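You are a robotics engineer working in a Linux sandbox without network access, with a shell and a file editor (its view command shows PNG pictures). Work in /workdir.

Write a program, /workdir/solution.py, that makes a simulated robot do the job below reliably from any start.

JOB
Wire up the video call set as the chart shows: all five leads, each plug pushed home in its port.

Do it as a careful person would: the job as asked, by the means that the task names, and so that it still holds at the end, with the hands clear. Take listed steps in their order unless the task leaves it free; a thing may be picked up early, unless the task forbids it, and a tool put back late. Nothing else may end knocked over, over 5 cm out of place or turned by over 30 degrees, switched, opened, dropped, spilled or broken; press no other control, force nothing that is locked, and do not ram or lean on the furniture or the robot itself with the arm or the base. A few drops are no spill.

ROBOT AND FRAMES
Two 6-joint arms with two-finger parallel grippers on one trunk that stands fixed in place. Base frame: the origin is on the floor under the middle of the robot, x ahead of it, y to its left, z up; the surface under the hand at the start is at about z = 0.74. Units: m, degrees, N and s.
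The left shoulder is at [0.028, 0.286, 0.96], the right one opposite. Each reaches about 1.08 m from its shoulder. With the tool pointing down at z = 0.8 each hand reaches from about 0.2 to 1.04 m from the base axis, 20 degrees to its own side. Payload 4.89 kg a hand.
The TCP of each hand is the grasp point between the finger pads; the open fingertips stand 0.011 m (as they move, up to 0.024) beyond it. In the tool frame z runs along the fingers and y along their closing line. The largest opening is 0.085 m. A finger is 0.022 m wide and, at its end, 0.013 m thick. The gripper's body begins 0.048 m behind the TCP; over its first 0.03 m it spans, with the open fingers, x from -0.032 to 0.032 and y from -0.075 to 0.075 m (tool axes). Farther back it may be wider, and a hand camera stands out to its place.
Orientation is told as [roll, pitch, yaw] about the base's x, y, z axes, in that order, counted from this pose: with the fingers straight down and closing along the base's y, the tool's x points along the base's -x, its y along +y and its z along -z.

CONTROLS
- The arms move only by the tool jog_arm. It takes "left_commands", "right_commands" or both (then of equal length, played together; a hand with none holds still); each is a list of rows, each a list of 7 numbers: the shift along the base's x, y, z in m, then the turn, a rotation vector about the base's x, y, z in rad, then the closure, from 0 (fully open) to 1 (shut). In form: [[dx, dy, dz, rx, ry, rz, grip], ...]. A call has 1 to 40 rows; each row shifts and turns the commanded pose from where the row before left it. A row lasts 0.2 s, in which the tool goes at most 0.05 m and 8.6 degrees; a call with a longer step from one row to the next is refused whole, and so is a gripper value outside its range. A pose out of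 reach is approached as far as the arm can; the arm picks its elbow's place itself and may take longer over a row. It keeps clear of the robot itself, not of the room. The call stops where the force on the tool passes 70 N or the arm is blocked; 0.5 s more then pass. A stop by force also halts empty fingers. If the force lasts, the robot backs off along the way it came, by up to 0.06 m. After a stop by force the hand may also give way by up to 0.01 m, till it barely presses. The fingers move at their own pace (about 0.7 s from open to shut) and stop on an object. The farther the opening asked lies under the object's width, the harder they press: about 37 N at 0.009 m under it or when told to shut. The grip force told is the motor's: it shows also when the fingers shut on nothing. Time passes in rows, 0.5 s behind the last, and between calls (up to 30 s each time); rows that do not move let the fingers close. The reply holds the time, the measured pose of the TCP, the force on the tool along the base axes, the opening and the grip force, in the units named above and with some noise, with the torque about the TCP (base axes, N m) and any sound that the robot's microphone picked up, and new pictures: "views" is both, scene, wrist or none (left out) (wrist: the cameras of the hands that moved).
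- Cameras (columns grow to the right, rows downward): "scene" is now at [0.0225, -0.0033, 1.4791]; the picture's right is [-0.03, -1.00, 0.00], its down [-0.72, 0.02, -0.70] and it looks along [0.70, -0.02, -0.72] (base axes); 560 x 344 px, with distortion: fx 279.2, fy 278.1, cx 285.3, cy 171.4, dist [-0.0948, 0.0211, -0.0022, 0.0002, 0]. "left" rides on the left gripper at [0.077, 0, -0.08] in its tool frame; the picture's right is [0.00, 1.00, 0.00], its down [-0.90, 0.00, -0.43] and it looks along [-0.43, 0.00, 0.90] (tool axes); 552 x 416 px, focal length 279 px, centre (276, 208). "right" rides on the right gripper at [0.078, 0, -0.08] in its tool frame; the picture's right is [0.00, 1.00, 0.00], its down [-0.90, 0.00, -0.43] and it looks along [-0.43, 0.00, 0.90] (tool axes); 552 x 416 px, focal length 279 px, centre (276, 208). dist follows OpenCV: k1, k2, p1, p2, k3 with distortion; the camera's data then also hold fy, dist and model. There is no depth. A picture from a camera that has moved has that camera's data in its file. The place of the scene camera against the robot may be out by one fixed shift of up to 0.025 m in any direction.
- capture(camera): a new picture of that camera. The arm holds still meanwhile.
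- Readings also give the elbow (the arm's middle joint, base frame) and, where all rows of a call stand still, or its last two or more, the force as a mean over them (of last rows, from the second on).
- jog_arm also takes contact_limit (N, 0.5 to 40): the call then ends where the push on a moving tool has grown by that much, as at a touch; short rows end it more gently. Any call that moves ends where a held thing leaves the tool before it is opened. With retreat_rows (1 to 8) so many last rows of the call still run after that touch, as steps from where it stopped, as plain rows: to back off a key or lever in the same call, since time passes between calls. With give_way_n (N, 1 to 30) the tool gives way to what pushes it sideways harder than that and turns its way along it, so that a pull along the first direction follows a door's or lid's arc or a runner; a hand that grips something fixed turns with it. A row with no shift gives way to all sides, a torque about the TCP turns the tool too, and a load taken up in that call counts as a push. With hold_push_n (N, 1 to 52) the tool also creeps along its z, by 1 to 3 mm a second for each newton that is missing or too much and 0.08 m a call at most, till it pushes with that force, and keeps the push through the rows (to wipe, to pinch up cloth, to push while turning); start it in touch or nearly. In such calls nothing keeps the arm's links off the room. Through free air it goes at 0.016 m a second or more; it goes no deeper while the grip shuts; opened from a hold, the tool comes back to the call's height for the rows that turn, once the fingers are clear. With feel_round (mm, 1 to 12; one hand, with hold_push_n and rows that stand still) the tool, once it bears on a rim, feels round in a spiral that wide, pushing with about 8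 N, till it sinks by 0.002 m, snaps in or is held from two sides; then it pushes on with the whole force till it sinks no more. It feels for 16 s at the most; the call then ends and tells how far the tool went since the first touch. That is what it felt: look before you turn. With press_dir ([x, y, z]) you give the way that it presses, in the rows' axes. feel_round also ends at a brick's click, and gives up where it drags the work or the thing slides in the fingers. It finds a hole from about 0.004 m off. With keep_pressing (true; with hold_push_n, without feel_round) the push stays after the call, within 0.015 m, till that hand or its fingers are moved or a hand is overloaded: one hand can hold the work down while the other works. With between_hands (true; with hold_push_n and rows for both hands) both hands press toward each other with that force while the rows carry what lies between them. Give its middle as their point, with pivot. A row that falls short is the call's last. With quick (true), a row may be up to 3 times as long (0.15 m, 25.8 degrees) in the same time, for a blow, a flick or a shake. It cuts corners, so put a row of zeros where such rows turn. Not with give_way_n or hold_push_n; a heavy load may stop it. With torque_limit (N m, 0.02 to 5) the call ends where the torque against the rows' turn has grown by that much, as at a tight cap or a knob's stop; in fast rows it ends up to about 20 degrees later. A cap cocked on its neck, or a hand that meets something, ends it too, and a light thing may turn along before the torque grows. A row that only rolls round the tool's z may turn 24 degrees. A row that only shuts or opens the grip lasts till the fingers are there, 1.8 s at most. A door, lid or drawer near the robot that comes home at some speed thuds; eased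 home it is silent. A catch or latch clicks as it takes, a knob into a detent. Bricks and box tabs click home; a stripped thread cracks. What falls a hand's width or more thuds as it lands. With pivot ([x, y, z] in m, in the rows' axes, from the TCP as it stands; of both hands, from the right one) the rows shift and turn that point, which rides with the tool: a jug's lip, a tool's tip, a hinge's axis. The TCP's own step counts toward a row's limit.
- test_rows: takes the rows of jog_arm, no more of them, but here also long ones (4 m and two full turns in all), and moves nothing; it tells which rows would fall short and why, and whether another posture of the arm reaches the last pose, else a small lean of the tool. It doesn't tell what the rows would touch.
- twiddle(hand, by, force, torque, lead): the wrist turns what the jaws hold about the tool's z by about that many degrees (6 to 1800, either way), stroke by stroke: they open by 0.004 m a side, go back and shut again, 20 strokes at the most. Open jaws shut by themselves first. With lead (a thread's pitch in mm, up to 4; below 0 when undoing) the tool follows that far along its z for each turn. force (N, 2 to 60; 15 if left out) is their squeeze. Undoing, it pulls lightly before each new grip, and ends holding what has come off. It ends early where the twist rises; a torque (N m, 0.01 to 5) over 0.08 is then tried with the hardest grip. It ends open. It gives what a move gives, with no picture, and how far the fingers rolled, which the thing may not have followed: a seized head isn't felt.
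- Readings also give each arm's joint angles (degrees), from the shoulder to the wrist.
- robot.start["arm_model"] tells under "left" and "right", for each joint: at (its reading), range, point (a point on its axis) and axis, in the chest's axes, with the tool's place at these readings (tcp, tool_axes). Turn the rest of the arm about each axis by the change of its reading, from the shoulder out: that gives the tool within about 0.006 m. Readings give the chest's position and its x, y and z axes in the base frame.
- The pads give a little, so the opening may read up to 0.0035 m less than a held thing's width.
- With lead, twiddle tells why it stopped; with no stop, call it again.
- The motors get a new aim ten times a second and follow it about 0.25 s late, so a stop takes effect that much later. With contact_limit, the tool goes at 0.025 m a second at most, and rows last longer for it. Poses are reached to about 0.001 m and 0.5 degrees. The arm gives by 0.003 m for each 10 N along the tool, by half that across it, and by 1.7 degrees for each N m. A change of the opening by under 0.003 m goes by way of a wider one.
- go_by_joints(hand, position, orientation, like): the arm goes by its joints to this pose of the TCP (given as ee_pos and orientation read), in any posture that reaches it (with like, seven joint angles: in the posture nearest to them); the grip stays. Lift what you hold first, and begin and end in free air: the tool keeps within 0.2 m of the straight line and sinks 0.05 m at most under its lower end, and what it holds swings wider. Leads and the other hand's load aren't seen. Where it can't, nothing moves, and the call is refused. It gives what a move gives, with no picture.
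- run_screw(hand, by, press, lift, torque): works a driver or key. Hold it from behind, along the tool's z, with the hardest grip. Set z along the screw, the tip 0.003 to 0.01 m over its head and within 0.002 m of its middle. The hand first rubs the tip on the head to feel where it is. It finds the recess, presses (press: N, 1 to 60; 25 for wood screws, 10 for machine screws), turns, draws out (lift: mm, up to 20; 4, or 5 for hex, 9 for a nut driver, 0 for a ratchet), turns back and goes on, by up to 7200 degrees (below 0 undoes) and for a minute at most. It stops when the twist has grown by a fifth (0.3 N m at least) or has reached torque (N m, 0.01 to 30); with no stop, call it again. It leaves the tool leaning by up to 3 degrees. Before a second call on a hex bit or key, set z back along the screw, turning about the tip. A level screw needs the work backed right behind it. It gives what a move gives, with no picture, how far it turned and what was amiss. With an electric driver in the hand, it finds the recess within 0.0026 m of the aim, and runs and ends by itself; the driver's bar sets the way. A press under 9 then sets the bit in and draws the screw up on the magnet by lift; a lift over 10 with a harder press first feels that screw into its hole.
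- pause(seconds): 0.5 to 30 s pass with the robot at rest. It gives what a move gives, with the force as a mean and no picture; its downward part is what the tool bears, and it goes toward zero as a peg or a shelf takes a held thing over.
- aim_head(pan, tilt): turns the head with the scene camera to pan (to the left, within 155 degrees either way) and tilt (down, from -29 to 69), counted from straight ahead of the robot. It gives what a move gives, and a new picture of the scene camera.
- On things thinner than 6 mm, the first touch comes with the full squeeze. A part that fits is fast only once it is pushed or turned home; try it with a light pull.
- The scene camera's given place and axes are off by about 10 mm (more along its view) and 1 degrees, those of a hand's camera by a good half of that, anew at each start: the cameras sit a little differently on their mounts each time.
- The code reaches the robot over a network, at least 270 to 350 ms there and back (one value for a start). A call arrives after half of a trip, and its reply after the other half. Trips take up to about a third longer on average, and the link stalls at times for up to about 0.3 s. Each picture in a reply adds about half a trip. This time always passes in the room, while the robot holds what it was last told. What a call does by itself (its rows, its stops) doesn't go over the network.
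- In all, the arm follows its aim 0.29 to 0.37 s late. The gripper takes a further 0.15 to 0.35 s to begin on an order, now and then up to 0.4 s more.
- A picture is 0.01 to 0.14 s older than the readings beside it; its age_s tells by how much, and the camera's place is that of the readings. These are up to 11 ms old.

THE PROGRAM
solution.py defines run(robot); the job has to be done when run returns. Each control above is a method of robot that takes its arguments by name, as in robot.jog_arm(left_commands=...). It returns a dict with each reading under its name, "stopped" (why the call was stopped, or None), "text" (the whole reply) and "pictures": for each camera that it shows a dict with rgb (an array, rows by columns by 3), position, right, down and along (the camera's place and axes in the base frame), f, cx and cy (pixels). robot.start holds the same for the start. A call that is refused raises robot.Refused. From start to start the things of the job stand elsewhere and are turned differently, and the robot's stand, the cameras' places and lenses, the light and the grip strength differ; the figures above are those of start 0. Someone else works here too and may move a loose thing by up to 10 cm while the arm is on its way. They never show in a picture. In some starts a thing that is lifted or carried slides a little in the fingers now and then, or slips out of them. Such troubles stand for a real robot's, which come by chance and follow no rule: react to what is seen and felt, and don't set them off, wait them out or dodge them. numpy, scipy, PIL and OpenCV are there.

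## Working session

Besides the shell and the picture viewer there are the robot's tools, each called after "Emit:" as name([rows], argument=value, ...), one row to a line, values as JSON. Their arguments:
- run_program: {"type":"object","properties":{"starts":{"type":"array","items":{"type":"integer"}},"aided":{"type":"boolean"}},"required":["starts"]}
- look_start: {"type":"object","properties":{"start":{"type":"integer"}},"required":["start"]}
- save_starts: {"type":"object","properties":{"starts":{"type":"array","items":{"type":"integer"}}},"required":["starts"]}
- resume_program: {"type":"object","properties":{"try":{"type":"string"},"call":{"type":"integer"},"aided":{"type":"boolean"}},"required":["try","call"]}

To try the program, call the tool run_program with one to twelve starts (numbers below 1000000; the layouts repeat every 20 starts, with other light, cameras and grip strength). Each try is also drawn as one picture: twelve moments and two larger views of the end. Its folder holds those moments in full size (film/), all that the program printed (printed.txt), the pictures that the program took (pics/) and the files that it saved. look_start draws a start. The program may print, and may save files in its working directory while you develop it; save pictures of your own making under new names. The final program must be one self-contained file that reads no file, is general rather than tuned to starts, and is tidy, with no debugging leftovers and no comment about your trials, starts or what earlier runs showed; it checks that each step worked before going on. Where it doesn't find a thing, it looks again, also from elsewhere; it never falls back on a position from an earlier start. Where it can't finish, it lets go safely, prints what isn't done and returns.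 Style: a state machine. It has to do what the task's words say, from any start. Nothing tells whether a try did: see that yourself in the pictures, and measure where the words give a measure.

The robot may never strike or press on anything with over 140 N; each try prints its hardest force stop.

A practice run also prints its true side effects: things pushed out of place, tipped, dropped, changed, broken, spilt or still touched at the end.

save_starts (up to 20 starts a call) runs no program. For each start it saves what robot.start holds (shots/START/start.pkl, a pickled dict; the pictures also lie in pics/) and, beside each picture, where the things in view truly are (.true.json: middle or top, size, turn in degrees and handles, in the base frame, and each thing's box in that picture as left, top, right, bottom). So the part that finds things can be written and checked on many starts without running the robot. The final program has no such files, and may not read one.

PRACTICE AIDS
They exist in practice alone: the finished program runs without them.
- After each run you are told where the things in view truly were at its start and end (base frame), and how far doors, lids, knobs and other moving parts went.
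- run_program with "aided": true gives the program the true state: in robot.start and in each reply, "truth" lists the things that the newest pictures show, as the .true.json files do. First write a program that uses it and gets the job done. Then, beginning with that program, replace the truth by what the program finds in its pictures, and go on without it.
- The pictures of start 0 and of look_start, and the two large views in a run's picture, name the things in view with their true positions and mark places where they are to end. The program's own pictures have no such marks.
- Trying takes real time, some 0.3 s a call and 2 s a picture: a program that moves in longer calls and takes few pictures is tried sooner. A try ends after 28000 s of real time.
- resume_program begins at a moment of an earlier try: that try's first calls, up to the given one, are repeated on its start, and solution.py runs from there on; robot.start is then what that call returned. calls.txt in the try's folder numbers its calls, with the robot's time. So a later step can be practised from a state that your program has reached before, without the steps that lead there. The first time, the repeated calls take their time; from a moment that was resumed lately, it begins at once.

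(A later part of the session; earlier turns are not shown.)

```bash
cd /workdir && sed -n 1,420p solution.py
```

```text
"""Wires up the video call set: five leads, ten plugs, each pushed home in the port of its colour."""
from collections import Counter, namedtuple
from enum import Enum, auto
from itertools import combinations, permutations

import cv2
import numpy as np
from scipy import ndimage
from scipy.optimize import least_squares
from scipy.spatial.distance import cdist
from scipy.spatial.transform import Rotation

MM = 0.001
AHEAD, LEFT, UP = np.eye(3)
TOOL_DOWN = np.diag([-1.0, 1.0, -1.0])
TABLE_Z = 0.74
WOOD = np.array([137.0, 107.0, 72.0], np.float32)

# The chart's ports from left to right: colour, and nominal place along the row of boxes.
PORTS = [("green", 0.326), ("red", 0.244), ("green", 0.160), ("red", 0.100), ("blue", 0.040),
         ("blue", -0.040), ("yellow", -0.100), ("white", -0.160), ("yellow", -0.240), ("white", -0.300)]
PORT_HEIGHT = 0.030
RIM_WIDTH = 0.0011
STRIP_HEIGHT = 0.0134
STRIP_SIZE = (0.028, 0.006)
FOOT_RECESS = 0.0023

# Each lead's plug: its body (length, width, height), the radius of its edges, the length of its metal tip,
# the port's hole, whether that is round, and the mix of colour channels in which the plug stands out.
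Kind = namedtuple("Kind", "body radius tip hole is_round mix")
KINDS = {"red": Kind((0.030, 0.020, 0.0105), 0.0017, 0.009, (0.0145, 0.0050), False, (1.0, -1.0, 0.0)),
         "green": Kind((0.028, 0.011, 0.011), 0.0029, 0.014, (0.0040, 0.0040), True, (-1.0, 1.0, 0.0)),
         "blue": Kind((0.028, 0.017, 0.0095), 0.0016, 0.009, (0.0125, 0.0050), False, (-1.0, 0.0, 1.0)),
         "yellow": Kind((0.026, 0.015, 0.013), 0.0018, 0.013, (0.0122, 0.0085), False, (0.5, 0.5, -1.0)),
         "white": Kind((0.028, 0.012, 0.012), 0.0026, 0.010, (0.0060, 0.0060), True, (-0.7, 0.0, 1.0))}
SLEEVE_LENGTH = 0.010
SLEEVE_RADIUS = 0.0035
LOOP_DEPTH = 0.21
CABLE_WIDTH = 0.004

FULL_OPENING = 0.085
FINGER_STEP = 0.0031
PAD_HALF_WIDTH = 0.011
PAD_LENGTH = 0.0372
PAD_EDGE_OFFSET = 0.0042
PAD_EDGE_WIDTH = 0.0064


def turn(axis, degrees):
    return Rotation.from_euler(axis, degrees, degrees=True).as_matrix()


def rotation(vector):
    return cv2.Rodrigues(np.array(vector, float))[0]


def rotation_vector(matrix):
    return Rotation.from_matrix(matrix).as_rotvec()


def tool_axes(yaw, tilt, roll=0.0):
    """Tool orientation with the fingers leaning forward by tilt, heading along yaw."""
    return turn("z", yaw) @ turn("x", roll) @ turn("y", -tilt) @ TOOL_DOWN


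def fingertip(opening):
    """How far the fingertips stand beyond the TCP; they swing on links as the gripper shuts."""
    return np.sqrt(0.0575 ** 2 - (opening / 2 - 0.0057) ** 2) - 0.0333


def ramp(value, low, high):
    return np.clip((value - low) / (high - low), 0.0, 1.0)


def heading(yaw):
    return turn("z", yaw) @ AHEAD


def wrapped(degrees):
    return (degrees + 180.0) % 360.0 - 180.0


def box_points(low, high, step):
    """A grid of points that fills a box."""
    lines = [np.linspace(a, b, int(np.ceil((b - a) / step)) + 1) for a, b in zip(low, high)]
    return np.stack(np.meshgrid(*lines), -1).reshape(-1, 3)


# ---------------------------------------------------------------- pictures

class Camera:
    """A hand camera: its mount in the tool frame and the colour balance that makes the table's wood neutral."""

    def __init__(self, picture, position, axes):
        self.position = (np.array(picture["position"], float) - position) @ axes
        told = np.array([picture["right"], picture["down"], picture["along"]], float).T
        self.axes = Rotation.from_matrix(axes.T @ told).as_matrix()
        self.focal = float(picture["f"])
        self.centre = np.array([picture["cx"], picture["cy"]], float) - 0.5
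        self.error = np.zeros(6)
        self.gain = np.ones(3, np.float32)

    def mount(self, error=None):
        error = self.error if error is None else error
        return self.position + self.axes @ error[:3], self.axes @ rotation(error[3:])

    def balance(self, rgb):
        hue, saturation, value = cv2.split(cv2.cvtColor(np.ascontiguousarray(rgb), cv2.COLOR_RGB2HSV))
        wood = (hue > 7) & (hue < 24) & (saturation > 75) & (saturation < 170) & (value > 60)
        if wood.mean() >= 0.05:
            self.gain = WOOD / np.median(rgb[wood], axis=0).astype(np.float32)
        return rgb.astype(np.float32) * self.gain


class View:
    """One picture of a hand camera, with the tool's pose and the opening at that moment. In the hand's own shade,
    white takes on some of the wood's colour."""

    def __init__(self, camera, rgb, position, axes, opening):
        self.camera = camera
        self.rgb = camera.balance(rgb)
        self.position, self.axes, self.opening = position, axes, opening
        self.is_shaded = False
        self.maps = {}

    def pose(self, error=None):
        position, axes = self.camera.mount(error)
        return self.position + self.axes @ position, self.axes @ axes

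    def project(self, points, error=None):
        position, axes = self.pose(error)
        local = (points - position) @ axes
        return local[..., :2] / np.maximum(local[..., 2:], 1e-3) * self.camera.focal + self.camera.centre

    def on_level(self, pixels, z):
        """The points at height z that the pixels show."""
        position, axes = self.pose()
        rays = np.c_[(pixels - self.camera.centre) / self.camera.focal, np.ones(len(pixels))] @ axes.T
        return position + rays * (z - position[2]) / np.minimum(rays[:, 2:], -1e-3)

    def inside(self, pixels, margin=2):
        height, width = self.rgb.shape[:2]
        return ((pixels[..., 0] > margin) & (pixels[..., 0] < width - 1 - margin)
                & (pixels[..., 1] > margin) & (pixels[..., 1] < height - 1 - margin))

    def sample(self, image, points):
        """The image's values at a grid of points of the room."""
        return pick(image, self.project(points))

    def colour(self, name):
        """How much each pixel looks like that lead's colour, from 0 to 1."""
        if name not in self.maps:
            r, g, b = cv2.split(cv2.GaussianBlur(self.rgb, (0, 0), 0.6))
            if name == "red":
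                score = ramp((r - np.maximum(g, b)) / (r + 15), 0.33, 0.52)
            elif name == "green":
                score = ramp((g - np.maximum(r, b)) / (g + 15), 0.06, 0.28)
            elif name == "blue":
                score = ramp((b - r) / (b + 15), 0.15, 0.45) * ramp((b - g) / (b + 15), 0.05, 0.2)
            elif name == "yellow":
                score = (ramp((g - b) / (g + 15), 0.42, 0.66) * ramp(g / (r + 1), 0.6, 0.7)
                         * ramp(r / (g + 1), 0.9, 1.05))
            elif self.is_shaded:
                score = (ramp(b / (r + 1), 0.54, 0.64) * ramp(b, 30, 45) * ramp(r / (b + 1), 0.8, 0.95)
                         * (1 - self.fingers()))
            else:
                score = ramp(b / (r + 1), 0.64, 0.78) * ramp(b, 65, 95) * ramp(r / (b + 1), 0.8, 0.95)
            self.maps[name] = score.astype(np.float32)
        return self.maps[name]

    def contrast(self, name):
        """A mix of the channels that is high on that lead and near zero on wood, lit or shaded."""
        return (self.rgb / WOOD) @ np.float32(KINDS[name].mix)

    def wood_around(self, point):
        """The share of bare wood on a ring round a point of the table."""
        angles = np.linspace(0, 2 * np.pi, 24, endpoint=False)
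        pixels = self.project(point + 0.024 * np.c_[np.cos(angles), np.sin(angles), 0 * angles])
        r, g, b = (pick(self.rgb, pixels) / WOOD).T
        wood = (g > 0.3) & (abs(r - g) < 0.2 * g) & (abs(b - g) < 0.3 * g)
        return wood.sum() / max(np.sum(~self.hidden(pixels)), 8)

    def fingers(self):
        """A mask of the hand's own fingers."""
        if "fingers" not in self.maps:
            mask = np.zeros(self.rgb.shape[:2], np.float32)
            half, tip = self.opening / 2, fingertip(self.opening)
            for side in (1, -1):
                for y, z in (((half, half + 0.009), (tip - 0.04, tip + MM)),
                             ((half, half + 0.016), (tip - 0.04, tip - 0.007)),
                             ((half - 0.012 * ramp(half, 0.015, 0.04), half + 0.034), (tip - 0.075, tip - 0.036))):
                    corners = np.array([(x, side * b, c) for x in (-0.012, 0.012) for b in y for c in z])
                    outline = self.project(self.position + corners @ self.axes.T)
                    cv2.fillConvexPoly(mask, cv2.convexHull(np.int32(np.round(outline))), 1.0)
            self.maps["fingers"] = mask
        return self.maps["fingers"]

    def hidden(self, pixels):
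        """Which of the pixels lie outside the picture or on the fingers."""
        return ~self.inside(pixels) | (pick(self.fingers(), pixels) > 0.0)


def pick(image, pixels):
    """The image's values at a list or a grid of pixels."""
    grid = np.clip(pixels, -100, 2000).astype(np.float32).reshape(-1, *pixels.shape[-2:])
    return cv2.remap(image, grid, None, cv2.INTER_LINEAR).reshape(pixels.shape[:-1] + image.shape[2:])


def plane_grid(half_u, half_v, step):
    return np.meshgrid(*(np.arange(-round(half / step), round(half / step) + 1) * step for half in (half_u, half_v)))


def soft_shape(u, v, size, blur, is_round=False):
    """A blurred rectangle or disc."""
    if is_round:
        return ramp(size[0] / 2 - np.hypot(u, v), -blur, blur)
    return ramp(size[0] / 2 - abs(u), -blur, blur) * ramp(size[1] / 2 - abs(v), -blur, blur)


def peak(score, needed):
    """Offset (columns, rows) of the highest score from the middle, to a fraction of a cell; None if it is unclear."""
    i, j = np.unravel_index(np.argmax(score), score.shape)
    if score[i, j] < needed or not (0 < i < score.shape[0] - 1 and 0 < j < score.shape[1] - 1):
        return None
    shift = [0.5 * (a - c) / min(a - 2 * b + c, -1e-9) for a, b, c in (score[i, j - 1:j + 2], score[i - 1:i + 2, j])]
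    return np.array([j, i]) + shift - (np.array(score.shape[::-1]) - 1) / 2


# ---------------------------------------------------------------- the row of boxes

class Row:
    """The boxes' front plane and the ports in it. Its frame: x into the boxes, y to the left, z up from the table."""

    def __init__(self, x, y, yaw):
        self.values = np.r_[x, y, TABLE_Z, yaw, np.zeros(len(PORTS))]

    @property
    def table(self):
        return self.values[2]

    @property
    def yaw(self):
        return self.values[3]

    @property
    def axes(self):
        return rotation(UP * np.radians(self.yaw))

    def to_base(self, points):
        return np.asarray(points, float) @ self.axes.T + self.values[:3]

    def from_base(self, points):
        return (np.asarray(points, float) - self.values[:3]) @ self.axes

    def places(self):
        return np.array([place for _, place in PORTS]) + self.values[4:]

    def port(self, index, height=PORT_HEIGHT):
        return self.to_base([0.0, self.places()[index], height])

    def solid(self):
        """Points of the boxes' fronts and tops, the webcam, the microphone and what stands on the next table."""
        mic, webcam = self.places()[:2]
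        return self.to_base(np.vstack([box_points((0.0, -0.37, 0.0), (0.0, 0.39, 0.060), 0.006),
                                       box_points((0.012, -0.37, 0.066), (0.07, 0.39, 0.066), 0.012),
                                       box_points((0.008, webcam - 0.03, 0.102), (0.05, webcam + 0.03, 0.155), 0.01),
                                       box_points((0.025, mic - 0.01, 0.06), (0.06, mic + 0.01, 0.17), 0.013),
                                       box_points((0.002, mic - 0.02, 0.17), (0.04, mic + 0.02, 0.23), 0.013),
                                       box_points((-0.35, 0.44, 0.0), (0.0, 0.44, 0.09), 0.015)]))


def find_row(views):
    """Finds the line of coloured strips that matches the chart; returns the row and the number of strips seen."""
    step = 3 * MM
    xs, ys = np.arange(0.35, 1.15, step), np.arange(-0.8, 0.8, step)
    x, y = np.meshgrid(xs, ys, indexing="ij")
    grid = np.stack([x, y, np.full_like(x, TABLE_Z + STRIP_HEIGHT)], -1)
    maps = {}
    for name in ("green", "red", "blue", "yellow"):
        seen = [cv2.blur(view.sample(view.colour(name), grid), (7, 1)) for view in views]
        peaks = ndimage.maximum_filter(np.minimum(np.max(seen, axis=0) * 2, 1.0), (7, 5))
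        maps[name] = cv2.GaussianBlur(peaks, (0, 0), 1.5)
    best = (None, -1.0)
    for yaw in np.arange(-24, 25, 1.5):
        total = 0
        for name, place in PORTS:
            if name in maps:
                shift = turn("z", yaw) @ LEFT * place / step
                total = total + cv2.warpAffine(maps[name], np.float32([[1, 0, -shift[1]], [0, 1, -shift[0]]]),
                                               x.shape[::-1])
        i, j = np.unravel_index(np.argmax(total), total.shape)
        if total[i, j] > best[1]:
            best = (Row(xs[i], ys[j], yaw), float(total[i, j]))
    return best


def find_mark(view, row, index, is_hole, reach):
    """The pixel of a port's hole or of its coloured strip, sought within reach of where it is expected."""
    name = PORTS[index][0]
    size = np.array(KINDS[name].hole if is_hole else STRIP_SIZE)
    middle = row.port(index, PORT_HEIGHT if is_hole else STRIP_HEIGHT)
    plane = row.axes.T[1:]
    rough = reach > 5 * MM
    step = (0.8 if rough else 0.3) * MM
    half = size / 2 + 2.6 * MM
    u, v = plane_grid(*half, step)
    if not view.inside(view.project(middle + np.array([half, -half, half * [1, -1], half * [-1, 1]]) @ plane)).all():
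        return None
    blur = np.linalg.norm(middle - view.pose()[0]) / view.camera.focal
    is_round = is_hole and KINDS[name].is_round
    shapes = [soft_shape(u, v, size, blur, is_round)]
    grid = middle + np.stack(plane_grid(*(half + reach), step), -1) @ plane
    if rough:
        misfit = cv2.matchTemplate(view.sample(view.colour(name), grid), shapes[0].astype(np.float32), cv2.TM_SQDIFF)
        offset = peak(1 - misfit / shapes[0].sum(), 0.3)
    else:
        if is_hole:
            shapes.append(soft_shape(u, v, size + 2 * RIM_WIDTH, blur, is_round))
        basis = np.linalg.qr(np.stack([np.ones_like(u), u, v] + shapes, -1).reshape(u.size, -1))[0]
        basis = basis.T.reshape(-1, *u.shape).astype(np.float32)
        explained, spread = 0, 6.0 * u.size
        for image in cv2.split(view.sample(view.rgb, grid)):
            image = image - image.mean()
            parts = [cv2.matchTemplate(image, part, cv2.TM_CCORR) ** 2 for part in basis]
            explained = explained + sum(parts[3:])
            spread = (spread + cv2.matchTemplate(image * image, np.ones(u.shape, np.float32), cv2.TM_CCORR)
                      - sum(parts[:3]))
        offset = peak(explained / spread, 0.62 if is_hole else 0.8)
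    return None if offset is None else view.project(middle + offset * step @ plane)


def pad_match(view, side, reach, step):
    """A corner of a finger pad's grey edge, and how well that edge fits the picture at shifts of up to reach."""
    length = 0.020
    corner = view.position + view.axes @ [PAD_HALF_WIDTH, side * (view.opening / 2 + PAD_EDGE_OFFSET),
                                          fingertip(view.opening) - PAD_LENGTH]
    half = np.array([PAD_EDGE_WIDTH / 2 + 2 * MM, length / 2])
    u, v = plane_grid(*half, step)
    shape = soft_shape(u, v - 3 * MM, (PAD_EDGE_WIDTH, length), 2 * step).astype(np.float32)
    grid = np.stack(plane_grid(*(half + reach), step), -1) + [0.0, length / 2 - 3 * MM]
    image = view.sample(view.rgb.min(axis=2), corner + grid @ view.axes.T[1:])
    return corner, cv2.matchTemplate(image, shape, cv2.TM_CCOEFF_NORMED)


def place_camera(view):
    """Sets the camera's place on its mount so that both open finger pads are where the picture shows them."""
    camera, step, best = view.camera, 0.6 * MM, (0.0, None)
    for depth in np.arange(-0.045, 0.045, 1.5 * MM):
        camera.error = np.r_[0.0, 0.0, depth, np.zeros(3)]
        score = sum(pad_match(view, side, 0.024, step)[1] for side in (1, -1)) / 2
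        offset = peak(score, 0.6)
        if offset is not None and score.max() > best[0]:
            best = (score.max(), camera.error - np.r_[np.r_[0.0, offset * step] @ camera.axes, np.zeros(3)])
    camera.error = np.zeros(6) if best[1] is None else best[1]
    return best[0]


def find_pad(view, side):
    """The place of a finger pad's corner and the pixel where it is seen, or None."""
    step = 0.2 * MM
    corner, score = pad_match(view, side, 3 * MM, step)
    offset = peak(score, 0.75)
    return None if offset is None else (corner, view.project(corner + offset * step @ view.axes.T[1:]))


def sight_marks(row, view, reach):
    """The ports' holes and strips that the view shows: their indices, heights and pixels."""
    rough = reach > 5 * MM
    marks = [(index, PORT_HEIGHT if is_hole else STRIP_HEIGHT, find_mark(view, row, index, is_hole, reach))
             for index, (name, _) in enumerate(PORTS) for is_hole in (False, True)
             if not (rough and (is_hole or name == "white"))]
    marks = [mark for mark in marks if mark[2] is not None]
    return tuple(map(np.array, zip(*marks)))


def adjust(row, views, reach):
    """Fits the row and the cameras' mounts to the ports and finger pads in the views; returns the marks' misses."""
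    cameras = list(dict.fromkeys(view.camera for view in views))
    marks = [(view, sight_marks(row, view, reach)) for view in views]
    pads = [(view, find_pad(view, side)) for view in views for side in (1, -1)]
    count = len(row.values)
    prior = np.r_[row.values[:2], TABLE_Z, row.yaw, np.zeros(len(PORTS) + 6 * len(cameras))]
    spread = np.r_[0.05, 0.05, 0.5 * MM, 5.0, np.full(len(PORTS), 0.4 * MM),
                   np.tile([10 * MM] * 3 + [0.012] * 3, len(cameras))]
    noise = 1.5 if reach > 5 * MM else 0.5

    def misses(values):
        row.values = values[:count]
        errors = dict(zip(cameras, values[count:].reshape(-1, 6)))
        places = row.places()
        of_marks = [view.project(row.to_base(np.c_[0.0 * seen[0], places[seen[0]], seen[1]]), errors[view.camera])
                    - seen[2] for view, seen in marks if seen]
        of_pads = [view.project(seen[0], errors[view.camera]) - seen[1] for view, seen in pads if seen]
        return np.vstack([np.zeros((0, 2))] + of_marks), np.reshape(of_pads, (-1, 2))

    def residuals(values):
        of_marks, of_pads = misses(values)
        return np.r_[of_marks.ravel() / noise, of_pads.ravel() / 0.5, (values - prior) / spread]

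    values = np.r_[row.values, np.concatenate([camera.error for camera in cameras])]
    values = least_squares(residuals, values, x_scale=spread, loss="soft_l1", f_scale=1.5, max_nfev=30).x
    for camera, error in zip(cameras, values[count:].reshape(-1, 6)):
        camera.error = error
    return misses(values)[0]


def register(view, row, index):
    """Corrects the view's distance from the boxes by the line, beside that port, where their front meets the wood."""
    step = 0.25 * MM
    x, y = np.meshgrid(FOOT_RECESS + np.arange(-28, 29) * step, row.places()[index] + np.r_[-24:-12, 13:25] * MM)
    r, _, b = cv2.split(view.sample(view.rgb, row.to_base(np.stack([x, y, 0 * x], -1))))
    fall = -ndimage.gaussian_filter1d(np.median(r - 1.3 * b, axis=0), 4.0, order=1, mode="nearest")[16:-16]
    view.position = view.position - heading(row.yaw) * (np.argmax(fall) - len(fall) // 2) * step


# ---------------------------------------------------------------- plugs

CORNERS = np.array(np.meshgrid(*[(-1.0, 1.0)] * 3)).reshape(3, -1).T
ON_TABLE = (0.02, 0.02, 0.0003, 0.03, 0.03, 0.5)
IN_PORT = (0.008, 0.002, 0.0002, 0.005, 0.01, 0.06)
```

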